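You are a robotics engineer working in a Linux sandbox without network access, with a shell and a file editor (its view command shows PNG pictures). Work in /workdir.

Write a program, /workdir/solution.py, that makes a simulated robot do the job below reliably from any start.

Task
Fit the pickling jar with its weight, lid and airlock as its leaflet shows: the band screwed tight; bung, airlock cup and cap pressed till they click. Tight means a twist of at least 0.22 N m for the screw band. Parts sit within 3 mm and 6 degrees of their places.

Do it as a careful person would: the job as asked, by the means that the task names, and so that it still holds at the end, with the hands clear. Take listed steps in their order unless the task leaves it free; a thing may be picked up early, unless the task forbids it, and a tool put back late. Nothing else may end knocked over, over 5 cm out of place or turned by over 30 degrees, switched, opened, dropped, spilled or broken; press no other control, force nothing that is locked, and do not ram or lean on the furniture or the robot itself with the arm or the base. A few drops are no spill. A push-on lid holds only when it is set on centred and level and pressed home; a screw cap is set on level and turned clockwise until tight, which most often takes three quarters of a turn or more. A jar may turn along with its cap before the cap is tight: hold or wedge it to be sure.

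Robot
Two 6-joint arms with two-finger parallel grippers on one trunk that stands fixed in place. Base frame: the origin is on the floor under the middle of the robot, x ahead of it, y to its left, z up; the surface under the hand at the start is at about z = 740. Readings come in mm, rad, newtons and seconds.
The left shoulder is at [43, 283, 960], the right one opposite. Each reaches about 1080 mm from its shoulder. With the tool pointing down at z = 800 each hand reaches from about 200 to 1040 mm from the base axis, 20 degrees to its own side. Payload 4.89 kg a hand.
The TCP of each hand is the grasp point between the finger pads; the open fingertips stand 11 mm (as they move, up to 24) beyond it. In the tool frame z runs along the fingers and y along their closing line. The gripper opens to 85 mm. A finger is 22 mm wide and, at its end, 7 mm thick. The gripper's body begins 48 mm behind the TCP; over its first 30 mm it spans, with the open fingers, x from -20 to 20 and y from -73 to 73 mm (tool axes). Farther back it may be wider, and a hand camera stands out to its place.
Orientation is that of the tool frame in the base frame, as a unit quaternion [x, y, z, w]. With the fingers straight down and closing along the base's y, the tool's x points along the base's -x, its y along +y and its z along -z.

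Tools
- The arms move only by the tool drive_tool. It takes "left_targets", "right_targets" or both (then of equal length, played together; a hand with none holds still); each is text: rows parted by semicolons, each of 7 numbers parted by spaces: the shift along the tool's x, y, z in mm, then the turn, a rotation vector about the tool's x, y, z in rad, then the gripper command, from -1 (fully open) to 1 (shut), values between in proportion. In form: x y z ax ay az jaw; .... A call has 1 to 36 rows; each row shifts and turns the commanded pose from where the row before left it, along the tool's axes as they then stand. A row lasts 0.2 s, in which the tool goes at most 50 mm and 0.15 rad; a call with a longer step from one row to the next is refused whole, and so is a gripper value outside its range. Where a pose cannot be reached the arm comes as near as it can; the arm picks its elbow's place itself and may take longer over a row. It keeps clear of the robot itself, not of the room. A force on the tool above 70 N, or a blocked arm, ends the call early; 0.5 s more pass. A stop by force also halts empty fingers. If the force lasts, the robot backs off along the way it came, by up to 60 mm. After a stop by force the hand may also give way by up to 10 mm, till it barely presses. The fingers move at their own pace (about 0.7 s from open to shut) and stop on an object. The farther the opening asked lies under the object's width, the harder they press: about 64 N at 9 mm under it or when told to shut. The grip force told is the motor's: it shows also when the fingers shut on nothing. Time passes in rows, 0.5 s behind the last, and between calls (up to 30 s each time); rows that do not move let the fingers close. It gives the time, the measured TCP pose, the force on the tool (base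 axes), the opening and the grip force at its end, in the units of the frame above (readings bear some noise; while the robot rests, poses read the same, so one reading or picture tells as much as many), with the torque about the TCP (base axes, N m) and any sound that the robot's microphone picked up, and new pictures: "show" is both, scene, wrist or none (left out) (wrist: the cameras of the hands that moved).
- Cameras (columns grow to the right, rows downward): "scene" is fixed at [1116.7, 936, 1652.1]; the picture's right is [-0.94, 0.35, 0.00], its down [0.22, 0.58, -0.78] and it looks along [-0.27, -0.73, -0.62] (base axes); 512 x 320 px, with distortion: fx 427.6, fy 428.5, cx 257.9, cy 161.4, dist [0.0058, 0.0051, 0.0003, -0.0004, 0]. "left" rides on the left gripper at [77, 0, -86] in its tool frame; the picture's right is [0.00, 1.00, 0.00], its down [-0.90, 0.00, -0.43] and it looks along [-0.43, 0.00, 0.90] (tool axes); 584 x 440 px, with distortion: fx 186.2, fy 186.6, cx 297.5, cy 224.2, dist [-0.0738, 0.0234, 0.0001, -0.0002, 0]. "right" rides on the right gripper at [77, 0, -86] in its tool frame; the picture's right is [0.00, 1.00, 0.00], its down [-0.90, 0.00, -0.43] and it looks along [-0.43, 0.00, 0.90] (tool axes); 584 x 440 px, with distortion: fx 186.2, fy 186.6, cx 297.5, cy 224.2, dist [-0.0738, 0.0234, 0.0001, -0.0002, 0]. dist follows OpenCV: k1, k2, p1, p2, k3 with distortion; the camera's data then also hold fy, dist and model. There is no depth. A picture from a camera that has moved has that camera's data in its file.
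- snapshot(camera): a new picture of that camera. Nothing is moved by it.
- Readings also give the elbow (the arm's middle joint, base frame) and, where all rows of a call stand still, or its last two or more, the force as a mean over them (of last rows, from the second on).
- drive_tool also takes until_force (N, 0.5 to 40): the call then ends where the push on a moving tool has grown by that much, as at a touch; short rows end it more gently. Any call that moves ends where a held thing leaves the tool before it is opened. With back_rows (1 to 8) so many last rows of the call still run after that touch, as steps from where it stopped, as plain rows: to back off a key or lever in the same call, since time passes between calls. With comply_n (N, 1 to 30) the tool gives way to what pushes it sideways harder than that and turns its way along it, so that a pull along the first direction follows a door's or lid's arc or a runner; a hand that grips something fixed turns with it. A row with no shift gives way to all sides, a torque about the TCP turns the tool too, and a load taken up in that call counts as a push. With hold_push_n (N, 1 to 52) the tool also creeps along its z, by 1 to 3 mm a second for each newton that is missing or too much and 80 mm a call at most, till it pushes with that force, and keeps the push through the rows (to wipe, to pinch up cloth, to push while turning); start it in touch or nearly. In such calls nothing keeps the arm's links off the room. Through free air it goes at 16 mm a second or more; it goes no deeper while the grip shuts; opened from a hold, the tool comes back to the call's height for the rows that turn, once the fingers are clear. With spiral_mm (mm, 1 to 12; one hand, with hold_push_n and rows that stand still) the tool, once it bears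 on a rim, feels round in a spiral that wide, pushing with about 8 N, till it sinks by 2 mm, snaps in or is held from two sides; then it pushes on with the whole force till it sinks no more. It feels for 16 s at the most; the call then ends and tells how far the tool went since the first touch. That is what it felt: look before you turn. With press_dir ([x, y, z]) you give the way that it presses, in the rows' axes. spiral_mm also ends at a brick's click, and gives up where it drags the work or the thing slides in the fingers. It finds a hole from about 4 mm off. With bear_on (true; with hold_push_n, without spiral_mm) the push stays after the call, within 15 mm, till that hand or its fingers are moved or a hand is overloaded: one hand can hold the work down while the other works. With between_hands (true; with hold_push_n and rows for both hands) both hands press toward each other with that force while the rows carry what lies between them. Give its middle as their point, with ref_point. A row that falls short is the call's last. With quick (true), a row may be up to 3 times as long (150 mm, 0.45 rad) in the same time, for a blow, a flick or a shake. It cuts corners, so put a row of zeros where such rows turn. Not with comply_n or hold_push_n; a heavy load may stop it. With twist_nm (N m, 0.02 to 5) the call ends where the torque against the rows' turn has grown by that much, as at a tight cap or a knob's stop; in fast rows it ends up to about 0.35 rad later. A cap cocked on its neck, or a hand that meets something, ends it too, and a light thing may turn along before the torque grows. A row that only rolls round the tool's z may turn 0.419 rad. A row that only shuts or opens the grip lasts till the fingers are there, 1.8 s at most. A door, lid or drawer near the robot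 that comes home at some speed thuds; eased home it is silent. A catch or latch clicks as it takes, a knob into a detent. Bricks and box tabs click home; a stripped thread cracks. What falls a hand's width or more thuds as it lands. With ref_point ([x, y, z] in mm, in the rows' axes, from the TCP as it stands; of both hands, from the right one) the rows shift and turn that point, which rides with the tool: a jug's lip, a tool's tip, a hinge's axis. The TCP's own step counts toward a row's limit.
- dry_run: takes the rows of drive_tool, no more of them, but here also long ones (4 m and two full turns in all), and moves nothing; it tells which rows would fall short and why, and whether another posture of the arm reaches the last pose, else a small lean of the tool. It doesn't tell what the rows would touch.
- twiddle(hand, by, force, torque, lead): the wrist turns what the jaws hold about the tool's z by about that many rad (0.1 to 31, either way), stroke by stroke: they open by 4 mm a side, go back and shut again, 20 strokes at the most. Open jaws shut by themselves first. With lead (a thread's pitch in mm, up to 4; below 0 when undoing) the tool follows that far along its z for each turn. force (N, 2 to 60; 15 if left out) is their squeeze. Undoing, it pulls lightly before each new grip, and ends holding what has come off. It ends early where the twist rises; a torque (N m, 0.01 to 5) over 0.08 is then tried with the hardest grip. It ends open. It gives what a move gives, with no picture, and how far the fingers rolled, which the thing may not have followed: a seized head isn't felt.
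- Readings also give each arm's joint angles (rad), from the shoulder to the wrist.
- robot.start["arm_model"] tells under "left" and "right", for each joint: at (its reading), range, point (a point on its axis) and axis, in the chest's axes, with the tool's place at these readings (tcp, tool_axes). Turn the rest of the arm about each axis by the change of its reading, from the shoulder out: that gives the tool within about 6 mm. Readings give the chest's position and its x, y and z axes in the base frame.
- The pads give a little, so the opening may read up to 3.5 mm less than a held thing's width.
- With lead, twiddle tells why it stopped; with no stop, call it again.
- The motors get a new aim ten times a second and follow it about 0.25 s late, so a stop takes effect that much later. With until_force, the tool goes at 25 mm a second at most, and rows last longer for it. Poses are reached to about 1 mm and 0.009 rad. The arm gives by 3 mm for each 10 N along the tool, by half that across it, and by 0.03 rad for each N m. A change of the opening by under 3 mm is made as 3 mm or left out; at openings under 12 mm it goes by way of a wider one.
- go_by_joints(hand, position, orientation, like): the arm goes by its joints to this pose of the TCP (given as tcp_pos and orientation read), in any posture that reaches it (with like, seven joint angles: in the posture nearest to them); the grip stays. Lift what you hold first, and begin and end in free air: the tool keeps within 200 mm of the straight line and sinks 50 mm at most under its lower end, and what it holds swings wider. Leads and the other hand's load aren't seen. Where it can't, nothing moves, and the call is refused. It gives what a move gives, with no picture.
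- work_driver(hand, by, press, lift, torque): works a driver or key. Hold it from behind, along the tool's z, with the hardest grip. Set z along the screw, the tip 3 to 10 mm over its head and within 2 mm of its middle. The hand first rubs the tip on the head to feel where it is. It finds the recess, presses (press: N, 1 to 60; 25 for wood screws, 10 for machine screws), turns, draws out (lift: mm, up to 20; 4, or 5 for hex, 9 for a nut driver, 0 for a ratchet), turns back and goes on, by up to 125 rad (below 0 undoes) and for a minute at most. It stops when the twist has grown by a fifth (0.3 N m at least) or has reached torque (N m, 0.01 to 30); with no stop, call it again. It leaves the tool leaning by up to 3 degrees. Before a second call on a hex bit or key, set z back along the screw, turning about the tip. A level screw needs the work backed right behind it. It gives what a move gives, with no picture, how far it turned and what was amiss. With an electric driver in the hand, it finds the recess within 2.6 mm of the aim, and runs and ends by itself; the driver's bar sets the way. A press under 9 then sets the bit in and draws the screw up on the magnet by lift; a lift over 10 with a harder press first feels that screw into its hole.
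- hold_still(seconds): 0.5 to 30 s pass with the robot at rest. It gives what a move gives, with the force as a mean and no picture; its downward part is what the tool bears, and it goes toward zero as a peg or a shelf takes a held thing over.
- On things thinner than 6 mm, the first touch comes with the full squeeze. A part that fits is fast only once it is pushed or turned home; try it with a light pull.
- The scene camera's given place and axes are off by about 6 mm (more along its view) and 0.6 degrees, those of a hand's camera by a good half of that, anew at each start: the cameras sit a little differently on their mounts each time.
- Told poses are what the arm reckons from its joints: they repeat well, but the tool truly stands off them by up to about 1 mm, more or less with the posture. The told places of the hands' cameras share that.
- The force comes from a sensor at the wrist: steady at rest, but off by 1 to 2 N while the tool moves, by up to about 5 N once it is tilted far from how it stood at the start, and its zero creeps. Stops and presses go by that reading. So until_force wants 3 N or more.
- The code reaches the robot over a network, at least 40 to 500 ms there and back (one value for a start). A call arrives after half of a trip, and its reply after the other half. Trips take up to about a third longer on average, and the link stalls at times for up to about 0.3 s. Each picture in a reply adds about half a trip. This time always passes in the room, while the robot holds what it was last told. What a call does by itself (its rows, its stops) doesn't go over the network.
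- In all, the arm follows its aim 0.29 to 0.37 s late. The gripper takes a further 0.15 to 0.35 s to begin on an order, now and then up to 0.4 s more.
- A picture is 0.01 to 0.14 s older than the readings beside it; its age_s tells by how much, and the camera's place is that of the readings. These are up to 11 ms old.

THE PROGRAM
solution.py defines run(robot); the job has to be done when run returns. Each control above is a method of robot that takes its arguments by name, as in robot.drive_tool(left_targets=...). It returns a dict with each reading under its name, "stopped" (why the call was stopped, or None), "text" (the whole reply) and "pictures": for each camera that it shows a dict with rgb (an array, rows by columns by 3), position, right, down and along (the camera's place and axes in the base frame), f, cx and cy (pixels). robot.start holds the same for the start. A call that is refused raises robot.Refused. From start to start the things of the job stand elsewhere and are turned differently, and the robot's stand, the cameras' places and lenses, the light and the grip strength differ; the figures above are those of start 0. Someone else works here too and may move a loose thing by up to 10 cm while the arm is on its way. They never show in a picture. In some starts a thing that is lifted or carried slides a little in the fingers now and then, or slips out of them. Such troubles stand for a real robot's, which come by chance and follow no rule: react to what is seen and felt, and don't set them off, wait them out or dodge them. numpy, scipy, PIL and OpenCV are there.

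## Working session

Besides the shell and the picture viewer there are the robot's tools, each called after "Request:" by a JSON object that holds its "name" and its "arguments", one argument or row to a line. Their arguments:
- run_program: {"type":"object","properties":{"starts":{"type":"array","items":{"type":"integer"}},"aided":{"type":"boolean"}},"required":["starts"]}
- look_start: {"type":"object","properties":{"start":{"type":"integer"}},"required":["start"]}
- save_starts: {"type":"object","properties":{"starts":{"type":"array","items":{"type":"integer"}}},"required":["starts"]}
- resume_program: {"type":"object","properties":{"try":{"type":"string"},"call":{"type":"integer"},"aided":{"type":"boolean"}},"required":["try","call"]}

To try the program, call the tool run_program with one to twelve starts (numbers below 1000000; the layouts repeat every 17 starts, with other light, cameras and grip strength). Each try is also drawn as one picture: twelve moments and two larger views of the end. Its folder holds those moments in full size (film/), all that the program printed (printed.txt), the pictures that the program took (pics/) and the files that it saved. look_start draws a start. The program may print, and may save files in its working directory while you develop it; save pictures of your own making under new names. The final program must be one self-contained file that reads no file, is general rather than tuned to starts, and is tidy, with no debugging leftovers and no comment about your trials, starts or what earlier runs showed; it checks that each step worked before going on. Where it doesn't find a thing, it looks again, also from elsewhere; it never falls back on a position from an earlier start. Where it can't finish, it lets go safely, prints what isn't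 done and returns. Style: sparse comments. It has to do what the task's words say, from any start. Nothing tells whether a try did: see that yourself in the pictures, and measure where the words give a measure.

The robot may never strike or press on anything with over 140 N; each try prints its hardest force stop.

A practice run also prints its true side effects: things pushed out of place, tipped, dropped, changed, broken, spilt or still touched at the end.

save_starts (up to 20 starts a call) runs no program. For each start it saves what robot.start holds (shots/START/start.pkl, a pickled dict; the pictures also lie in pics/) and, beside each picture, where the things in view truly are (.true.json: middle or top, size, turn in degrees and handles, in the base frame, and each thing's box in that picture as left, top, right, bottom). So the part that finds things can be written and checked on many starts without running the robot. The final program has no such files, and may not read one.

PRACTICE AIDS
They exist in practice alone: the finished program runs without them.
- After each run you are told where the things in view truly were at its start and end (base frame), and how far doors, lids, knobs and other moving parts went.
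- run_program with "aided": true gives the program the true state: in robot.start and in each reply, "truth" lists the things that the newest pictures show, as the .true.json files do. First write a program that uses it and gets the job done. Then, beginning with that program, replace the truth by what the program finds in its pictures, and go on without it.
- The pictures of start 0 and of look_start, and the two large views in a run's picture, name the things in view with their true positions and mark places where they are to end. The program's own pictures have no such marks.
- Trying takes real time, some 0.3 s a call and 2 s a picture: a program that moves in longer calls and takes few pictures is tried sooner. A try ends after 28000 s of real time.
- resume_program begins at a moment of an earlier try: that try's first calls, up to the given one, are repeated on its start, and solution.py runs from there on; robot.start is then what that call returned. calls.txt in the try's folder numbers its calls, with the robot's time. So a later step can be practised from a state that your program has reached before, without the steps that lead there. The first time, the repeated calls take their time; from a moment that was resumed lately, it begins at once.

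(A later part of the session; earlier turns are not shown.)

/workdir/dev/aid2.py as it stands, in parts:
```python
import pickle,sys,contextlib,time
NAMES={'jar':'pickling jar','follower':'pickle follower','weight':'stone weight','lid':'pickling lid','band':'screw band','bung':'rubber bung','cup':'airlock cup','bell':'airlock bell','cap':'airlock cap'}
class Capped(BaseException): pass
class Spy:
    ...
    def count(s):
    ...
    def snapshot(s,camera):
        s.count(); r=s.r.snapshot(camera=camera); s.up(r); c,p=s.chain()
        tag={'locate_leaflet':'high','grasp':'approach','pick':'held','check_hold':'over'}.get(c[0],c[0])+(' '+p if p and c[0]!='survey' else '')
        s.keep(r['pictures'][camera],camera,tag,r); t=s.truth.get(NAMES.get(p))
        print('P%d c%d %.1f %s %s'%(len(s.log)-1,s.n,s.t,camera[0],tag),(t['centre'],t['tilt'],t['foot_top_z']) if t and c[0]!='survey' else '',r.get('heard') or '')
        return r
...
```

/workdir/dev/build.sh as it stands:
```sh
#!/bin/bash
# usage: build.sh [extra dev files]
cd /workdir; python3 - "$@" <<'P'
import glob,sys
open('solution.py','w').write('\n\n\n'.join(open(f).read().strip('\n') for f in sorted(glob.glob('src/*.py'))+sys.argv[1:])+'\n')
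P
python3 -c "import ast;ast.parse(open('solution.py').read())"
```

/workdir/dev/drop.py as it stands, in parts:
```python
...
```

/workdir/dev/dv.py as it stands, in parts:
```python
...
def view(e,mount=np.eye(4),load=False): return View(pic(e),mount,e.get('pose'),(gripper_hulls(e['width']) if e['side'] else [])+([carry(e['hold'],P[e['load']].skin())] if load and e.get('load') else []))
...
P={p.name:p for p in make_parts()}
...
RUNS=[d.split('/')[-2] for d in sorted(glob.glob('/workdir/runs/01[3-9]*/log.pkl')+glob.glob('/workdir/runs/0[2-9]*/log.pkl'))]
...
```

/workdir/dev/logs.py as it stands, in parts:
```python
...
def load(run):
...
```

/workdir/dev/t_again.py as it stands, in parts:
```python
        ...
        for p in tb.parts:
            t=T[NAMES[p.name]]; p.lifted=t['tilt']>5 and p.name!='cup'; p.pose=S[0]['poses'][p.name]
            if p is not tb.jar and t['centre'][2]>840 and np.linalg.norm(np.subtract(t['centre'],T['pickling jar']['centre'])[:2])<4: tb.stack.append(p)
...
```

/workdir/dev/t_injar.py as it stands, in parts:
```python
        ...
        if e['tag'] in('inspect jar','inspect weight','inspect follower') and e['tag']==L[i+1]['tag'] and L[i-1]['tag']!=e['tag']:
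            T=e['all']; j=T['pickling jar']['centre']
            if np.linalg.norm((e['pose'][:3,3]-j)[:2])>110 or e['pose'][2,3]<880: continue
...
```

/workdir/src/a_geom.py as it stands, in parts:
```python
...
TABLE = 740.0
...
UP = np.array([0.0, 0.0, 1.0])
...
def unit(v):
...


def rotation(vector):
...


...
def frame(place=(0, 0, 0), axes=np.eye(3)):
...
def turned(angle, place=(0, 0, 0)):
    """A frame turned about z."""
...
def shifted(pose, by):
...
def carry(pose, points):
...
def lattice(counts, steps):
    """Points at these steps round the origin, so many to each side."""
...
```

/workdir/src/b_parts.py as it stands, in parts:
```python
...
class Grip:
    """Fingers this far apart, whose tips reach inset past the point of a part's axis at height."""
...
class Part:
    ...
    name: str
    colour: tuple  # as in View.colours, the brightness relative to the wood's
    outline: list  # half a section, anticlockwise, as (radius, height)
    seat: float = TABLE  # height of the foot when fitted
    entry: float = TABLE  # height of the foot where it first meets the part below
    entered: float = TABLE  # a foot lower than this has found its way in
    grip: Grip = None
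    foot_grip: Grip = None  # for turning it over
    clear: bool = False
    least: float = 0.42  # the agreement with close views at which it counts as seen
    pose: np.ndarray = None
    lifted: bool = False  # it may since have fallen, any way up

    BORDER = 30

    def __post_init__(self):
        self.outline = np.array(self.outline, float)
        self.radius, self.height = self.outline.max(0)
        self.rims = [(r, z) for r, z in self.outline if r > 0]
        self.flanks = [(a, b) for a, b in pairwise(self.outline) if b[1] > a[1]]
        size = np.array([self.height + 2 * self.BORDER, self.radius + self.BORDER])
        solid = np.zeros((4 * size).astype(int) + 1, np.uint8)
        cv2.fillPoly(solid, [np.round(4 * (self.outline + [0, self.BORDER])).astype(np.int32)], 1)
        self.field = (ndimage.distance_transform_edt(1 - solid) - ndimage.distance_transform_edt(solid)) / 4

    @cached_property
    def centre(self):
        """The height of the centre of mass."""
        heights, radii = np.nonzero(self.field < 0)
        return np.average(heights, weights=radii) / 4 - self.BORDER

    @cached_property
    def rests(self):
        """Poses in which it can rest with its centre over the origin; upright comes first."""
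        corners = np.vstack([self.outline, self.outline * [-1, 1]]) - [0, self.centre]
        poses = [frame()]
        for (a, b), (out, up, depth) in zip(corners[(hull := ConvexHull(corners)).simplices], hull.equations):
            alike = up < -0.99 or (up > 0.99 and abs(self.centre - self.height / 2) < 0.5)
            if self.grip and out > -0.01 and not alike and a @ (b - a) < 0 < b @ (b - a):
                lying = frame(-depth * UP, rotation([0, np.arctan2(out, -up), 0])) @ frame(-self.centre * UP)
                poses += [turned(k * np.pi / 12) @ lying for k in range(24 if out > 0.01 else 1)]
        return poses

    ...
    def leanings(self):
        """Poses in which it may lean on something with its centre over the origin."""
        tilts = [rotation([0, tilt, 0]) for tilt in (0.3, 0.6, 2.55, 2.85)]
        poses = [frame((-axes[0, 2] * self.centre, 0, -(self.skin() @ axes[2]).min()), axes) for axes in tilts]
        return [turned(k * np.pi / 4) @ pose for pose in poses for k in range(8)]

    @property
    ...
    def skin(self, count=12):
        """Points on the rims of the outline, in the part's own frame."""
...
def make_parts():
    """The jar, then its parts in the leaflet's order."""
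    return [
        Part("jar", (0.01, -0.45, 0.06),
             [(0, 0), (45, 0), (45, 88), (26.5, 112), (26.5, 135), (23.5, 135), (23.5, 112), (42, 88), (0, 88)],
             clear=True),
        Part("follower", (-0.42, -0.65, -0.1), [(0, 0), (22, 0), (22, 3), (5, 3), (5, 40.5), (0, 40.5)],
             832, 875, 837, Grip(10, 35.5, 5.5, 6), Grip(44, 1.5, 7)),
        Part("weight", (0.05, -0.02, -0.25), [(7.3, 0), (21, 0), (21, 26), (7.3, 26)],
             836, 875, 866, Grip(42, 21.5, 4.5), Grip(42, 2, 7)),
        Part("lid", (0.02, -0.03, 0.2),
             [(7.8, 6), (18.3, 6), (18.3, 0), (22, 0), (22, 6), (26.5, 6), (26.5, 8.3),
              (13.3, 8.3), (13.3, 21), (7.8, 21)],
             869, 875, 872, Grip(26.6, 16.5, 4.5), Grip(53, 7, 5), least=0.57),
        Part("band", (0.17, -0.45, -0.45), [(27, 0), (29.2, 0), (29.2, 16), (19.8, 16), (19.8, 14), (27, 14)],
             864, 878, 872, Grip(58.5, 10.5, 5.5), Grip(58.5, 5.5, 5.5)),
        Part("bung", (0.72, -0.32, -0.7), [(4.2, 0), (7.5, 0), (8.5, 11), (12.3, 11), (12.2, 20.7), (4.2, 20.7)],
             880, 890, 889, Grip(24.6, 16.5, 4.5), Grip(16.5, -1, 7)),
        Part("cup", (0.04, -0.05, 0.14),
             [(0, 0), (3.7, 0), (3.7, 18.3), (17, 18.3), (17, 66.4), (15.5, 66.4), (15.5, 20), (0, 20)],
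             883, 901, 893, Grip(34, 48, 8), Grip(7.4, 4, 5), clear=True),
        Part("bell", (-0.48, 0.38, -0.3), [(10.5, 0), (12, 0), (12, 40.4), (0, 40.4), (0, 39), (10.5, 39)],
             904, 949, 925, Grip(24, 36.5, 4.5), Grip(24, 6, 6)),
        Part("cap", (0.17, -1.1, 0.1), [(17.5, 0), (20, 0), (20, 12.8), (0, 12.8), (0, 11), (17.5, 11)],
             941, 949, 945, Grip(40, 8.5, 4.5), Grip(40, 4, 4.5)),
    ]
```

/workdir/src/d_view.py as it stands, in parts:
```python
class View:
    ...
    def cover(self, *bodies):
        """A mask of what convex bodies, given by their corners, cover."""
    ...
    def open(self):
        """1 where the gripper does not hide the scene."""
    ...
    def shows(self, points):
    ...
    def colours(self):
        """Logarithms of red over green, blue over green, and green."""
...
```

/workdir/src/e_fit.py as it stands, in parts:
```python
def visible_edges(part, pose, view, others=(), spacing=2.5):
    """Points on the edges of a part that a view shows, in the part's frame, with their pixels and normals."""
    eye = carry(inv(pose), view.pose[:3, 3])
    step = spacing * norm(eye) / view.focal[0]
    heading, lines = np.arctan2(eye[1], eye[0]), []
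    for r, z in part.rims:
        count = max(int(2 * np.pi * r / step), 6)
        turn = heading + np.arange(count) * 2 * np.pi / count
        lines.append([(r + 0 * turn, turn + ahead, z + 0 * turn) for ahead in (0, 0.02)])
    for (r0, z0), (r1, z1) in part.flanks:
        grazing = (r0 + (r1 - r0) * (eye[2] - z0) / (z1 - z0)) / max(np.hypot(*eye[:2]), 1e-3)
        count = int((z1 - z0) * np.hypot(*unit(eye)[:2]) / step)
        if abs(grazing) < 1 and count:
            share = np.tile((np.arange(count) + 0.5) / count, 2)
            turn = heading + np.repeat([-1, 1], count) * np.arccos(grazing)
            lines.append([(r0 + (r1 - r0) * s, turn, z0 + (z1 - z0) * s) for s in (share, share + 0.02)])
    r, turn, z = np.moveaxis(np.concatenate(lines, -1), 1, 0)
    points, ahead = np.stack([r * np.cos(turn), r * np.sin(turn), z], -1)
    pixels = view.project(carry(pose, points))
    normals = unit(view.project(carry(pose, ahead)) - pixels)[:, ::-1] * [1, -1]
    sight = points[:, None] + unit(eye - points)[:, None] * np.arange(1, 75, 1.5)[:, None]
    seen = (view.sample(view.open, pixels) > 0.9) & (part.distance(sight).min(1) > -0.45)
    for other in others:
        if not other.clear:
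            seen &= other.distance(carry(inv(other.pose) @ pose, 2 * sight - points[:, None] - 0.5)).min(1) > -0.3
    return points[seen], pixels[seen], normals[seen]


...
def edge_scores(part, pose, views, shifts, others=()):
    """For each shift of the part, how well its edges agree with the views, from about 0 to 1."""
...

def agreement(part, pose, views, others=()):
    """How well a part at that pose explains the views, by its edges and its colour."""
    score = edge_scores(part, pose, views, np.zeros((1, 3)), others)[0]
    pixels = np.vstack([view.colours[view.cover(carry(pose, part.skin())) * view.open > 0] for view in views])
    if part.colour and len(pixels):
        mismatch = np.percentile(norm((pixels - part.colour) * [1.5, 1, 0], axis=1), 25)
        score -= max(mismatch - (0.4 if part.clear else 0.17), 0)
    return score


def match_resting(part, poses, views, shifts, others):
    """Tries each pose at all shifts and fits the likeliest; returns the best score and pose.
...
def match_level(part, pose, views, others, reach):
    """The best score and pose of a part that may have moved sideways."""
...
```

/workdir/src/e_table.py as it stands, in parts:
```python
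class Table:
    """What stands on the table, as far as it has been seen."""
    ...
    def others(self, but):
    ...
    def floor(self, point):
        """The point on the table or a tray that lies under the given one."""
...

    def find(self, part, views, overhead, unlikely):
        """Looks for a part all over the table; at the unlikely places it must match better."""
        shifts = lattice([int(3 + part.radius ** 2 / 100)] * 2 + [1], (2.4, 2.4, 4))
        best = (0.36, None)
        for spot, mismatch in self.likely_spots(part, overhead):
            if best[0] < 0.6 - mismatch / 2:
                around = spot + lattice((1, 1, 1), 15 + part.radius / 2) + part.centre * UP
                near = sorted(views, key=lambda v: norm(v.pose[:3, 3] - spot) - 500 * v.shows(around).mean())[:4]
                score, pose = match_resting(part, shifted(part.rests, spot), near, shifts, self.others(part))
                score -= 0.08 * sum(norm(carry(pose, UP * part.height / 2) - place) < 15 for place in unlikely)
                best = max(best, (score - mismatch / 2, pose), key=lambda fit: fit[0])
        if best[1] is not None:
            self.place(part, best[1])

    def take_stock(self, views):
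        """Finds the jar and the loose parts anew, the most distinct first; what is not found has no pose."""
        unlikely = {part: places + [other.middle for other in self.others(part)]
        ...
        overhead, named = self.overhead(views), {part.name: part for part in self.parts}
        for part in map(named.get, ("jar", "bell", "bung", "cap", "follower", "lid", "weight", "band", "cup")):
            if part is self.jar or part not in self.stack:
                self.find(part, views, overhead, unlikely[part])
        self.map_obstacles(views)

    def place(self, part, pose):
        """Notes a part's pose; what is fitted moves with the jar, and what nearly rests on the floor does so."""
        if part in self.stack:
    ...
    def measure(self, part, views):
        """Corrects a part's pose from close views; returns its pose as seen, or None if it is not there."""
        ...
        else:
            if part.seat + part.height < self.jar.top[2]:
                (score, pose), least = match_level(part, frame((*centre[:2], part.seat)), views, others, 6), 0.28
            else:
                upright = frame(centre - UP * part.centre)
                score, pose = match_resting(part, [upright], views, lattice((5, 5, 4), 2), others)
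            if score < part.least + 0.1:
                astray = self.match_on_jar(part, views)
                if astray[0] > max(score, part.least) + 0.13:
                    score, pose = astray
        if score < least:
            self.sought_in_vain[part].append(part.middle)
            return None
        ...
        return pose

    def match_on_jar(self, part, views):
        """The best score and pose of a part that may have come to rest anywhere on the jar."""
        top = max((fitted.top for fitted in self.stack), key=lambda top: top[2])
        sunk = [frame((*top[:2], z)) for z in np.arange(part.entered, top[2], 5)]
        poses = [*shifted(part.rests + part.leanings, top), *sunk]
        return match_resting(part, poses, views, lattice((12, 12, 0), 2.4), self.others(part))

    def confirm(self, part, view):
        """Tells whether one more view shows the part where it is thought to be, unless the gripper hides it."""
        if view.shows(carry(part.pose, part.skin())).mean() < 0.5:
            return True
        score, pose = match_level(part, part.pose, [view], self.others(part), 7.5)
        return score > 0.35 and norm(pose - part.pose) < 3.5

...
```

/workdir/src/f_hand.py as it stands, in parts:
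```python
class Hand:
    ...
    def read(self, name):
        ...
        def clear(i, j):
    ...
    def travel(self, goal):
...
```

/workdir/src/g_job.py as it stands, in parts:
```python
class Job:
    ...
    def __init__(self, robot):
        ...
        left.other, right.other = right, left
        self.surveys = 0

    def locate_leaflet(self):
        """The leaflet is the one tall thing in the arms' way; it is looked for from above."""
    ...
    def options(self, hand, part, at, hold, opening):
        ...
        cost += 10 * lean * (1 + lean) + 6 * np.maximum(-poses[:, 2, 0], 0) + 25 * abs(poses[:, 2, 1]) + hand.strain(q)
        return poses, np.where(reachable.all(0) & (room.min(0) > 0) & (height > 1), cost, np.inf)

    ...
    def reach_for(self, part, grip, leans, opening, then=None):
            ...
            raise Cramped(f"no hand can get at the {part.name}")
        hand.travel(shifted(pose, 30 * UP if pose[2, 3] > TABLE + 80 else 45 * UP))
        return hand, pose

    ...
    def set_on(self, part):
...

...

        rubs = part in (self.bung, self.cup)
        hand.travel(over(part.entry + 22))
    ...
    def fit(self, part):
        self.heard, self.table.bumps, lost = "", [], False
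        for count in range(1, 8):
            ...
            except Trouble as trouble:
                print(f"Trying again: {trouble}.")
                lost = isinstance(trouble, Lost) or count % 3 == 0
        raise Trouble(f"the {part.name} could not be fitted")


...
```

```bash
cd /workdir; cp -r src /tmp/src_ctx7; python3 - <<'P'
def sub(f,a,b):
    s=open(f).read(); assert s.count(a)==1,(f,a,s.count(a)); open(f,'w').write(s.replace(a,b))
# parts
sub('src/b_parts.py','''    clear: bool = False
''','''    clear: bool = False
    deep: bool = False  # its mouth, at the foot, looks dark
''')
sub('src/b_parts.py','''        tilts = [rotation([0, tilt, 0]) for tilt in (0.3, 0.6, 2.55, 2.85)]
        poses = [frame((-axes[0, 2] * self.centre, 0, -(self.skin() @ axes[2]).min()), axes) for axes in tilts]
        return [turned(k * np.pi / 4) @ pose for pose in poses for k in range(8)]
''','''        poses = []
        for tilt in (0.3, 0.6, 0.9, 1.2, 1.95, 2.25, 2.55, 2.85)[:4 if self.reversible else 8]:
            axes = rotation([0, tilt, 0])
            pose = frame((-axes[0, 2] * self.centre, 0, -(self.skin() @ axes[2]).min()), axes)
            poses += [turned(turn) @ pose for turn in np.arange(0, 2 * np.pi, 0.24 / np.sin(tilt))]
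        return poses
''')
sub('src/b_parts.py','''            alike = up < -0.99 or (up > 0.99 and abs(self.centre - self.height / 2) < 0.5)
''','''            alike = up < -0.99 or (up > 0.99 and self.reversible)
''')
sub('src/b_parts.py','''        self.field = (ndimage.distance_transform_edt(1 - solid) - ndimage.distance_transform_edt(solid)) / 4

    @cached_property
    def centre(self):
        """The height of the centre of mass."""
        heights, radii = np.nonzero(self.field < 0)
        return np.average(heights, weights=radii) / 4 - self.BORDER
''','''        self.field = (ndimage.distance_transform_edt(1 - solid) - ndimage.distance_transform_edt(solid)) / 4
        heights, radii = np.nonzero(solid)
        self.centre = np.average(heights, weights=radii) / 4 - self.BORDER  # the height of the centre of mass
        self.reversible = abs(self.centre - self.height / 2) < 0.5
''')
sub('src/b_parts.py','''Grip(24, 36.5, 4.5), Grip(24, 6, 6)),''','''Grip(24, 36.5, 4.5), Grip(24, 6, 6), deep=True),''')
# fit
sub('src/e_fit.py','''        if not other.clear:
''','''        if not other.clear or norm((pose - other.pose)[:2, 3]) > other.radius:
''')
sub('src/e_fit.py','''def agreement(part, pose, views, others=()):
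    """How well a part at that pose explains the views, by its edges and its colour."""
    score = edge_scores(part, pose, views, np.zeros((1, 3)), others)[0]
    pixels = np.vstack([view.colours[view.cover(carry(pose, part.skin())) * view.open > 0] for view in views])
    if part.colour and len(pixels):
        mismatch = np.percentile(norm((pixels - part.colour) * [1.5, 1, 0], axis=1), 25)
        score -= max(mismatch - (0.4 if part.clear else 0.17), 0)
    return score
''','''def colour_error(part, views, bodies, share):
    """How far that share of the pixels which all the convex bodies cover is from having the part's colour."""
    pixels = np.vstack([view.colours[np.all([view.open, *map(view.cover, bodies)], 0)] for view in views])
    if not part.colour or not len(pixels):
        return 0
    mismatch = np.quantile(norm((pixels - part.colour) * [1.5, 1, 0], axis=1), share)
    return max(mismatch - (0.4 if part.clear else 0.17), 0)


def shade_error(part, pose, view):
    """How far a view belies that a deep part is dark in its mouth and bright on its top."""
    eye = carry(inv(pose), view.pose[:3, 3])
    end = UP * part.height * (eye[2] > part.height / 2)
    whole, spot = (view.colours[view.cover(carry(pose, points)) * view.open > 0, 2]
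                   for points in (part.skin(), part.skin() * [0.4, 0.4, 0] + end))
    if abs(unit(eye - end)[2]) < 0.25 or not len(spot):
        return 0
    darkness = np.quantile(whole, 0.7) - np.median(spot)
    return 0.35 * np.clip(darkness - 0.5 if end.any() else 0.4 - darkness, 0, 0.4)


def agreement(part, pose, views, others=()):
    """How well a part at that pose explains the views, by its edges and its colour."""
    score = edge_scores(part, pose, views, np.zeros((1, 3)), others)[0]
    if part.deep:
        score -= np.mean([shade_error(part, pose, view) for view in views])
    return score - colour_error(part, views, [carry(pose, part.skin())], 0.25)
''')
# table
sub('src/e_table.py','''    def find(self, part, views, overhead, unlikely):''','''    def find(self, part, poses, views, overhead, unlikely):''')
sub('src/e_table.py','''shifted(part.rests, spot), near,''','''shifted(poses, spot), near,''')
sub('src/e_table.py','''        for part in map(named.get, ("jar", "bell", "bung", "cap", "follower", "lid", "weight", "band", "cup")):
            if part is self.jar or part not in self.stack:
                self.find(part, views, overhead, unlikely[part])
''','''        for part in map(named.get, ("jar", "bell", "bung", "cap", "follower", "lid", "weight", "band", "cup")):
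            if part.pose is None and part not in self.stack[1:]:
                self.find(part, part.rests, views, overhead, unlikely[part])
        for part in self.parts[len(self.stack):]:
            if part.pose is None and part.lifted:
                self.find(part, part.leanings, views, overhead, unlikely[part])
''')
sub('src/e_table.py','''            if part.pose is None and part not in self.stack[1:]:''','''            if part not in self.stack[1:]:''')
sub('src/e_table.py','''        else:
            if part.seat + part.height < self.jar.top[2]:
                (score, pose), least = match_level(part, frame((*centre[:2], part.seat)), views, others, 6), 0.28
            else:
                upright = frame(centre - UP * part.centre)
                score, pose = match_resting(part, [upright], views, lattice((5, 5, 4), 2), others)
            if score < part.least + 0.1:
                astray = self.match_on_jar(part, views)
                if astray[0] > max(score, part.least) + 0.13:
                    score, pose = astray
''','''        elif part.seat + part.height < self.jar.top[2]:
            score, pose = match_level(part, frame((*centre[:2], part.seat)), views, others, 6)
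            mouth = self.jar.top + self.jar.skin() * [0.4, 0.4, 0]
            score, least = score - colour_error(part, views, [mouth, carry(pose, part.skin())], 0.5), 0.28
        else:
            score, pose = match_resting(part, [frame(centre - UP * part.centre)], views, lattice((5, 5, 4), 2), others)
        if score < part.least + 0.1 and part.lifted and part not in self.stack:
            astray = self.match_astray(part, centre, views)
            if astray[0] > max(score, part.least) + 0.13:
                score, pose = astray
''')
sub('src/e_table.py','''    def match_on_jar(self, part, views):
        """The best score and pose of a part that may have come to rest anywhere on the jar."""
        top = max((fitted.top for fitted in self.stack), key=lambda top: top[2])
        sunk = [frame((*top[:2], z)) for z in np.arange(part.entered, top[2], 5)]
        poses = [*shifted(part.rests + part.leanings, top), *sunk]
        return match_resting(part, poses, views, lattice((12, 12, 0), 2.4), self.others(part))
''','''    def match_astray(self, part, near, views):
        """The best score and pose of a part that may lean on something or have come to rest anywhere on the jar."""
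        poses = shifted(part.leanings, self.floor(near))
        if near[2] > TABLE + 70:
            top = max((fitted.top for fitted in self.stack), key=lambda top: top[2])
            sunk = [frame((*top[:2], z)) for z in np.arange(part.entered, top[2], 5)]
            poses = [*shifted(part.rests + part.leanings, top), *sunk]
        return match_resting(part, poses, views, lattice((12, 12, 0), 2.4), self.others(part))
''')
sub('src/e_table.py','''        """Tells whether one more view shows the part where it is thought to be, unless the gripper hides it."""
        if view.shows(carry(part.pose, part.skin())).mean() < 0.5:
            return True
''','''        """Tells whether one more view shows the part where it is thought to be, unless something hides it."""
        shown, free = (len(visible_edges(part, part.pose, view, others)[0]) for others in (self.others(part), ()))
        if shown < free / 2 or view.shows(carry(part.pose, part.skin())).mean() < 0.5:
            return True
''')
# job
sub('src/g_job.py','''        self.surveys = 0

''','''        self.surveys, self.reached, self.shunned = 0, np.eye(4), []

''')
sub('src/g_job.py','''        return poses, np.where(reachable.all(0)''','''        cost += sum(12 * (norm((poses - failed) * [1, 1, 1, 0.02], axis=(1, 2)) < 0.9) for failed in self.shunned)
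        return poses, np.where(reachable.all(0)''')
sub('src/g_job.py','''        hand.travel(shifted(pose, 30 * UP if pose[2, 3] > TABLE + 80 else 45 * UP))
''','''        self.reached = pose
        hand.travel(shifted(pose, 30 * UP if pose[2, 3] > TABLE + 80 else 45 * UP))
''')
sub('src/g_job.py','''rubs = part in (self.bung, self.cup)''','''rubs = part in (self.bung, self.cup, self.cap)''')
sub('src/g_job.py','''        self.heard, self.table.bumps, lost = "", [], False''','''        self.heard, self.shunned, self.table.bumps, lost = "", [], [], False''')
sub('src/g_job.py','''                print(f"Trying again: {trouble}.")
''','''                print(f"Trying again: {trouble}.")
                self.shunned.append(self.reached)
''')
P
export OMP_NUM_THREADS=1 OPENBLAS_NUM_THREADS=1
python3 - <<'P'
exec(open('/workdir/dev/dv.py').read())
for p in P.values(): print(p.name,round(p.centre,2),p.reversible,len(p.rests),len(p.leanings))
P
(time python3 dev/t_again.py 020_start430 020_start423 020_start425 020_start426 020_start427 020_start428) > /tmp/a1.txt 2>&1 &
(time python3 dev/t_again.py 020_start439 020_start432 020_start436 020_start429 020_start431 020_start437) > /tmp/a2.txt 2>&1; wait; cat /tmp/a1.txt /tmp/a2.txt
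```

```text
jar 47.13 False 1 138
follower 9.29 False 26 138
weight 13.0 True 25 69
lid 8.97 False 2 138
band 9.74 False 26 138
bung 12.99 False 50 138
cup 36.63 False 26 138
bell 22.3 False 26 138
cap 8.08 False 26 138
430 t466
430 t652 |cup(69) 0/40 err 8 t88
430 t752 |cup(69) 0/36 err -1 t-1
430 t850 |cup(69) 0/33 err -1 t-1
430 t950 |cup(69) 0/38 err 9 t87
430 t1048 |cup(69) 0/38 err 8 t86
430 t1146 |cup(69) 0/37 err -1 t-1
423 t200 |weight(0) 57/0 err 6 t0 |cup(90) 60/20 err 0 t90
423 t850
423 t1422 |bell(180) 0/0 err -1 t-1
423 t1517 |bell(180) 0/0 err -1 t-1
423 t1605 |bell(180) 0/0 err -1 t-1
423 t1700 |bell(180) 0/0 err -1 t-1
425 t192 |cup(90) 46/25 err 1 t90
425 t786 |bell(90) 75/0 err 1 t90
426 t607 |cap(180) 79/0 err 2 t174
426 t777
426 t982
427 t277 |cup(90) 53/36 err 1 t90
427 t457 |band(180) 72/39 err 1 t180 |cup(90) 56/34 err 1 t90
427 t1121 |cap(180) 85/0 err 1 t180
427 t1381 |cap(180) 0/78 err 128 t180
428 t183 |cup(90) 63/0 err 1 t90
428 t794 |cap(10) 80/0 err 4 t180

real	4m39.629s
user	4m21.924s
sys	0m14.492s
439 t205 |weight(150) 52/51 err 1 t32 |cup(90) 67/30 err 1 t90
439 t457 |weight(152) 0/56 err 12 t0 |band(31) 0/57 err 18 t173 |cup(90) 61/26 err 0 t90
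439 t574 |weight(152) 0/57 err 11 t9 |band(31) 0/68 err 13 t9 |cup(90) 68/26 err 1 t90
439 t679 |weight(152) 0/50 err 12 t0 |band(31) 0/54 err 24 t180 |cup(90) 67/10 err 1 t90
439 t799 |weight(152) 0/55 err 12 t0 |band(31) 0/59 err 19 t173 |cup(90) 62/25 err 0 t90
439 t931 |weight(152) 0/57 err 11 t6 |band(31) 0/56 err 22 t180 |cup(90) 68/8 err 0 t90
432 t288
432 t709 |cup(90) 53/24 err 1 t90
432 t831 |cup(90) 62/19 err 0 t90
432 t930 |cup(90) 59/18 err 0 t90
436 t146 |cup(90) 48/20 err 1 t90
436 t649 |bung(180) 68/0 err 1 t180 |cup(90) 56/27 err 1 t90
436 t869 |cup(90) 56/24 err 1 t90
436 t1215 |bell(180) 70/0 err 1 t180
429 t616 |bell(89) 77/0 err 1 t90
429 t739 |bell(90) 73/0 err 1 t90
429 t898 |cap(180) 75/0 err 1 t180
431 t153
431 t264
431 t394
437 t270 |cup(90) 50/14 err 1 t90
437 t590 |cup(90) 65/0 err 1 t90
437 t862 |cap(18) 88/0 err 6 t0

real	5m42.495s
user	5m27.834s
sys	0m12.362s
```

```bash
cd /workdir; cat > dev/t_measure.py <<'P'
exec(open('/workdir/dev/dv.py').read())
LOG=[]; _a=Table.match_astray
def astray(s,part,near,views):
    r=_a(s,part,near,views); LOG.append('A%.2f'%r[0]); return r
Table.match_astray=astray
_r=match_resting
def match_resting(*a):
    r=_r(*a); LOG.append('%.2f'%r[0]); return r
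_l=match_level
def match_level(*a):
    r=_l(*a); LOG.append('L%.2f'%r[0]); return r
for run in sys.argv[1:]:
    L=load(run); out=[]; n=0; lifted=set()
    for i,e in enumerate(L[:-1]):
        if e.get('load'): lifted.add(e['load'])
        if e['tag'].startswith('held '): lifted.add(e['tag'].split()[1])
        if e['tag'].startswith('inspect ') and e['tag']==L[i+1]['tag'] and L[i-1]['tag']!=e['tag']:
            name=e['tag'].split()[1]; T=e['all']; t=T.get(NAMES[name])
            if not t or e['poses'][name] is None or e['poses']['jar'] is None: continue
            tb=Table(); tb.leaflet=frame((0,0,0))
            for k in T:
                if 'tray' in k: tb.trays.append(turned(np.radians(T[k]['yaw']),(*T[k]['centre'][:2],0)))
            for p in tb.parts+tb.sockets: p.pose=e['poses'][p.name]; p.lifted=p.name in lifted
            for p in tb.parts[1:]:
                if p.pose is not None and p.pose[2,3]==p.seat and norm((p.pose-tb.jar.pose)[:2,3])<1e-6 and p.name!=name: tb.stack.append(p)
            part={p.name:p for p in tb.parts}[name]
            if part is tb.jar or (e.get('load') and part.pose[2,3]==part.seat): continue
            V=[view(x,x['mount'],True) for x in L[i:i+2]]; LOG.clear(); was=norm(part.middle-t['centre']); t0=time.time()
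            r=tb.measure(part,V); n+=1
            err=norm(part.middle-t['centre']); dt=np.degrees(part.tilt)-t['tilt']
            if name=='weight': dt=min(abs(dt),abs(180-np.degrees(part.tilt)-t['tilt']))
            if r is None:
                if was<25: out.append('P%d %s(%d) NONE was %.0f %s'%(i,name,t['tilt'],was,','.join(LOG)))
            elif err>3 or abs(dt)>6 or any('A' in l for l in LOG): out.append('P%d %s(%d) e%.0f dt%.0f %s'%(i,name,t['tilt'],err,dt,','.join(LOG)))
    print(run[-3:],n,' | '.join(out),flush=True)
P
export OMP_NUM_THREADS=1 OPENBLAS_NUM_THREADS=1
(time python3 dev/t_measure.py 020_start430 020_start423 020_start425 020_start426 020_start427 020_start428) > /tmp/a1.txt 2>&1 &
(time python3 dev/t_measure.py 020_start439 020_start432 020_start436 020_start429 020_start431 020_start437) > /tmp/a2.txt 2>&1; wait; cat /tmp/a1.txt /tmp/a2.txt
```

```text
430 18 
423 23 P48 weight(0) e6 dt0 0.66
425 21 
426 22 
427 30 P136 cup(90) e2 dt-0 0.47,0.30,A0.30 | P140 cup(90) e2 dt-0 0.49,0.31,A0.31 | P197 cap(180) e4 dt-7 0.47,0.83,A0.83 | P221 cap(180) e127 dt0 0.85
428 23 P57 weight(0) e2 dt0 L0.44,0.38,A0.38 | P62 weight(0) e4 dt0 L0.46,0.46,A0.46 | P94 bung(24) e5 dt-24 0.73 | P99 bung(24) e4 dt-18 0.78 | P106 bung(32) e4 dt-32 0.68

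real	2m29.087s
user	2m27.692s
sys	0m0.511s
439 13 P88 band(31) e1 dt1 0.37,0.83,A0.83 | P106 band(31) e10 dt-20 0.52 | P143 band(31) e5 dt-21 0.59 | P146 band(31) e6 dt-21 0.62 | P165 band(31) e1 dt1 0.37,0.87,A0.87
432 23 P40 weight(0) e1 dt0 L0.49,0.30,A0.30
436 25 P152 cup(1) e3 dt-1 0.54
429 23 
431 7 
437 23 P40 weight(0) e2 dt0 L0.51,0.42,A0.42 | P93 bung(21) e2 dt-14 0.79 | P127 cup(90) e0 dt-0 0.47,0.38,A0.38 | P172 cap(18) e6 dt-18 0.69 | P179 cap(0) e2 dt7 0.90

real	2m7.243s
user	2m2.475s
sys	0m3.716s
```

```bash
cd /workdir; sed -i 's/if score < part.least + 0.1 and part.lifted and part not in self.stack:/if score < 0.68 and part.lifted and part not in self.stack:/' src/e_table.py
sed -i "s/p.lifted=t\['tilt'\]>5 and p.name!='cup'/p.lifted=t['tilt']>5 and not(p.name=='cup' and abs(t['tilt']-90)<5)/" dev/t_again.py
export OMP_NUM_THREADS=1 OPENBLAS_NUM_THREADS=1
(time python3 dev/t_again.py 020_start430; python3 dev/t_measure.py 020_start439) > /tmp/a1.txt 2>&1 &
(time python3 dev/t_measure.py 019_start408 019_start409 019_start410 019_start411 019_start412 019_start413 ) > /tmp/a2.txt 2>&1; wait; cat /tmp/a1.txt /tmp/a2.txt
```

```text
430 t466
430 t652 |cup(69) 0/40 err 8 t88
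430 t752 |cup(69) 59/36 err 2 t68
430 t850 |cup(69) 0/35 err -1 t-1
430 t950 |cup(69) 0/38 err 9 t87
430 t1048 |cup(69) 0/38 err 8 t86
430 t1146 |cup(69) 0/42 err 40 t110

real	2m17.945s
user	2m12.418s
sys	0m4.576s
439 13 P88 band(31) e1 dt1 0.37,0.83,A0.83 | P106 band(31) e1 dt-0 0.52,0.80,A0.80 | P143 band(31) e1 dt0 0.59,0.80,A0.80 | P146 band(31) e1 dt-1 0.62,0.86,A0.86 | P165 band(31) e1 dt1 0.37,0.87,A0.87
408 18 P35 weight(0) e1 dt0 L0.58,0.37,A0.37 | P40 weight(0) e1 dt0 L0.54,0.40,A0.40 | P86 cup(0) e2 dt0 0.60,0.40,A0.40 | P109 cap(0) e1 dt7 0.87
409 18 P35 weight(0) e1 dt0 L0.54,0.41,A0.41 | P40 weight(0) e1 dt0 L0.54,0.44,A0.44 | P85 cup(1) e1 dt-1 0.64,0.55,A0.55 | P90 cup(0) e4 dt0 0.62,0.63,A0.63
410 19 P35 weight(0) e1 dt0 L0.45,0.38,A0.38 | P40 weight(0) e1 dt0 L0.56,0.42,A0.42 | P87 cup(90) e0 dt-0 0.47,0.30,A0.30
411 18 P35 weight(0) e1 dt0 L0.51,0.38,A0.38 | P40 weight(0) e1 dt0 L0.59,0.45,A0.45 | P87 cup(0) e1 dt0 0.63,0.55,A0.55
412 18 P35 weight(0) e2 dt0 L0.62,0.45,A0.45 | P40 weight(0) e2 dt0 L0.60,0.36,A0.36 | P85 cup(0) e1 dt0 0.61,0.47,A0.47 | P90 cup(0) e2 dt0 0.62,0.58,A0.58
413 20 P35 weight(0) e1 dt0 L0.58,0.39,A0.39 | P40 weight(0) e1 dt0 L0.66,0.38,A0.38 | P72 bung(20) e2 dt-14 0.83 | P78 cup(0) NONE was 1 0.42 | P110 cup(0) e2 dt0 0.63,0.52,A0.52

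real	2m8.126s
user	2m5.892s
sys	0m0.913s
```

```bash
cd /workdir; python3 - <<'P'
exec(open('/workdir/dev/dv.py').read())
for run in RUNS:
    if run[:3]<'019': continue
    L=load(run); out=[]; last=None
    for e in L:
        T=e['all']
        if 'stone weight' not in T or 'pickling jar' not in T: continue
        w,j,f=(np.array(T[k]['centre']) for k in('stone weight','pickling jar','pickle follower'))
        fresh={t['name'] for t in e['truth'] or []}
        if w[2]>840 and w[2]<852 and norm((w-j)[:2])<8 and {'stone weight','pickling jar'}<=fresh:
            s=(round(norm((w-j)[:2]),1),round(norm((f-j)[:2]),1))
            if last is None or abs(s[0]-last[0])>.45 or abs(s[1]-last[1])>.45: out.append('%s:%.1f/%.1f'%(e['tag'].replace('inspect ','i').replace('approach ','a').replace('over ','o').replace('held ','h'),*s)); last=s
    print(run[-3:],' '.join(out), T['stone weight']['centre'])
P
```

```text
408 iweight:1.0/0.0 iweight:1.4/2.2 iband:1.4/1.0 [834.0, -30.0, 849.0]
409 iweight:2.2/1.0 iweight:0.0/1.0 iband:1.0/0.0 iband:0.0/1.0 hcup:1.4/1.0 ibung:1.4/0.0 [684.0, -62.0, 849.0]
410 iweight:1.4/1.0 iband:2.2/2.0 icup:1.4/1.0 [609.0, -72.0, 849.0]
411 iweight:1.4/0.0 iweight:1.0/1.4 iband:1.0/2.0 ibung:2.0/0.0 ibung:2.2/1.0 [728.0, 80.0, 849.0]
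412 iweight:2.2/1.4 iweight:1.0/1.0 ibung:2.2/1.0 [750.0, -6.0, 849.0]
413 iweight:2.2/1.0 iweight:1.0/1.4 iband:1.4/0.0 iband:1.0/1.4 ibung:1.0/0.0 icap:1.4/1.0 [621.0, -11.0, 849.0]
416 iweight:1.0/1.0 iweight:1.4/0.0 ibung:0.0/0.0 [736.0, 6.0, 849.0]
417 iweight:1.0/0.0 iband:1.0/1.0 ibung:2.2/1.0 [833.0, 105.0, 849.0]
418 iweight:2.2/1.4 iweight:1.4/2.2 iband:1.4/1.4 ibung:0.0/1.0 ibung:1.0/1.0 [766.0, -28.0, 849.0]
421 iweight:1.0/0.0 [743.0, -4.0, 849.0]
423 iweight:1.0/1.0 iband:3.0/1.0 [683.0, 64.0, 849.0]
424 iweight:3.0/2.2 iweight:1.0/1.0 iband:1.0/0.0 [717.0, -97.0, 849.0]
423 iweight:1.4/1.4 iweight:0.0/1.0 icup:1.0/0.0 [684.0, 64.0, 849.0]
425 iweight:1.0/1.0 iweight:2.0/1.0 iband:1.4/0.0 iband:2.0/1.0 ibung:1.4/1.0 [832.0, -32.0, 849.0]
426 iweight:2.2/2.0 iweight:1.0/0.0 iband:1.0/1.0 [682.0, -64.0, 849.0]
427 iweight:2.2/2.0 iweight:1.4/1.0 iband:2.2/1.4 iband:1.4/0.0 ibung:1.4/1.0 icup:2.2/1.4 [606.0, -75.0, 849.0]
428 iweight:2.2/1.4 iweight:1.0/2.0 iband:1.0/1.0 iband:1.0/2.0 hbung:1.0/1.0 ilid:1.0/2.0 ibung:2.2/1.0 ocap:3.2/1.0 [731.0, 82.0, 849.0]
429 iweight:2.8/2.0 iweight:1.0/0.0 iband:0.0/1.0 iband:1.0/1.4 [747.0, -1.0, 849.0]
430 iweight:1.4/0.0 iweight:0.0/1.0 iband:1.0/1.0 [621.0, -12.0, 849.0]
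431  [693.0, -246.0, 759.0]
432 iweight:2.2/2.2 iweight:0.0/0.0 iband:1.4/2.0 iband:2.0/1.4 ibung:1.0/1.0 icup:2.0/1.4 icup:1.0/1.0 [823.0, 7.0, 849.0]
436 iweight:1.4/1.0 iweight:0.0/1.4 iband:1.0/1.4 iband:0.0/1.0 [741.0, -25.0, 849.0]
437 iweight:2.8/1.4 iweight:2.2/2.2 iband:2.2/1.4 [710.0, -43.0, 849.0]
439  [880.0, -117.0, 761.0]
```

```bash
cd /workdir; export OMP_NUM_THREADS=1 OPENBLAS_NUM_THREADS=1; grep -n -A3 '^P7[89] ' runs/019_start413/log.txt | cut -c1-170; dev/build.sh dev/drop.py dev/aid2.py; time python3 dev/fake.py q 0 9 2>&1 | tail -12; awk 'length>120' src/*.py
```

```text
379:P78 c295 551.3 r inspect cup ([621.0, 203.0, 779.0], 0, [746.0, 812.0]) 
380-  c296 553.8 r move<travel<inspect [657.2 139.4 854.9] F [ 0.2  0.1 -0.1] T-0.01 w44.9/0 q1.11  
381:P79 c297 553.8 r inspect cup ([600.0, 122.0, 763.0], 90, [743.0, 784.0]) 
382-   M measure cup 0.42 [620.9 203.  780. ] tilt 0 ERR [20.9 81.  17. ] -90
383-Trying again: the cup is not where it was.
384-  c298 557.8 r shift<let_go [657.1 139.5 900.3] F [ 0.   0.2 -0.6] T-0.03 w44.9/0 q1.11  
0 rows 2186 calls 287 cpu 4 leaflet 99 20 picks 8 jar240 bung240 ['no airlock tray']
9 rows 2042 calls 301 cpu 8 leaflet 76 20 picks 9 jar240 jar240 cup240 bung240 bung240 cup240 bell240 []
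real	0m12.921s
user	0m12.862s
sys	0m0.054s
```

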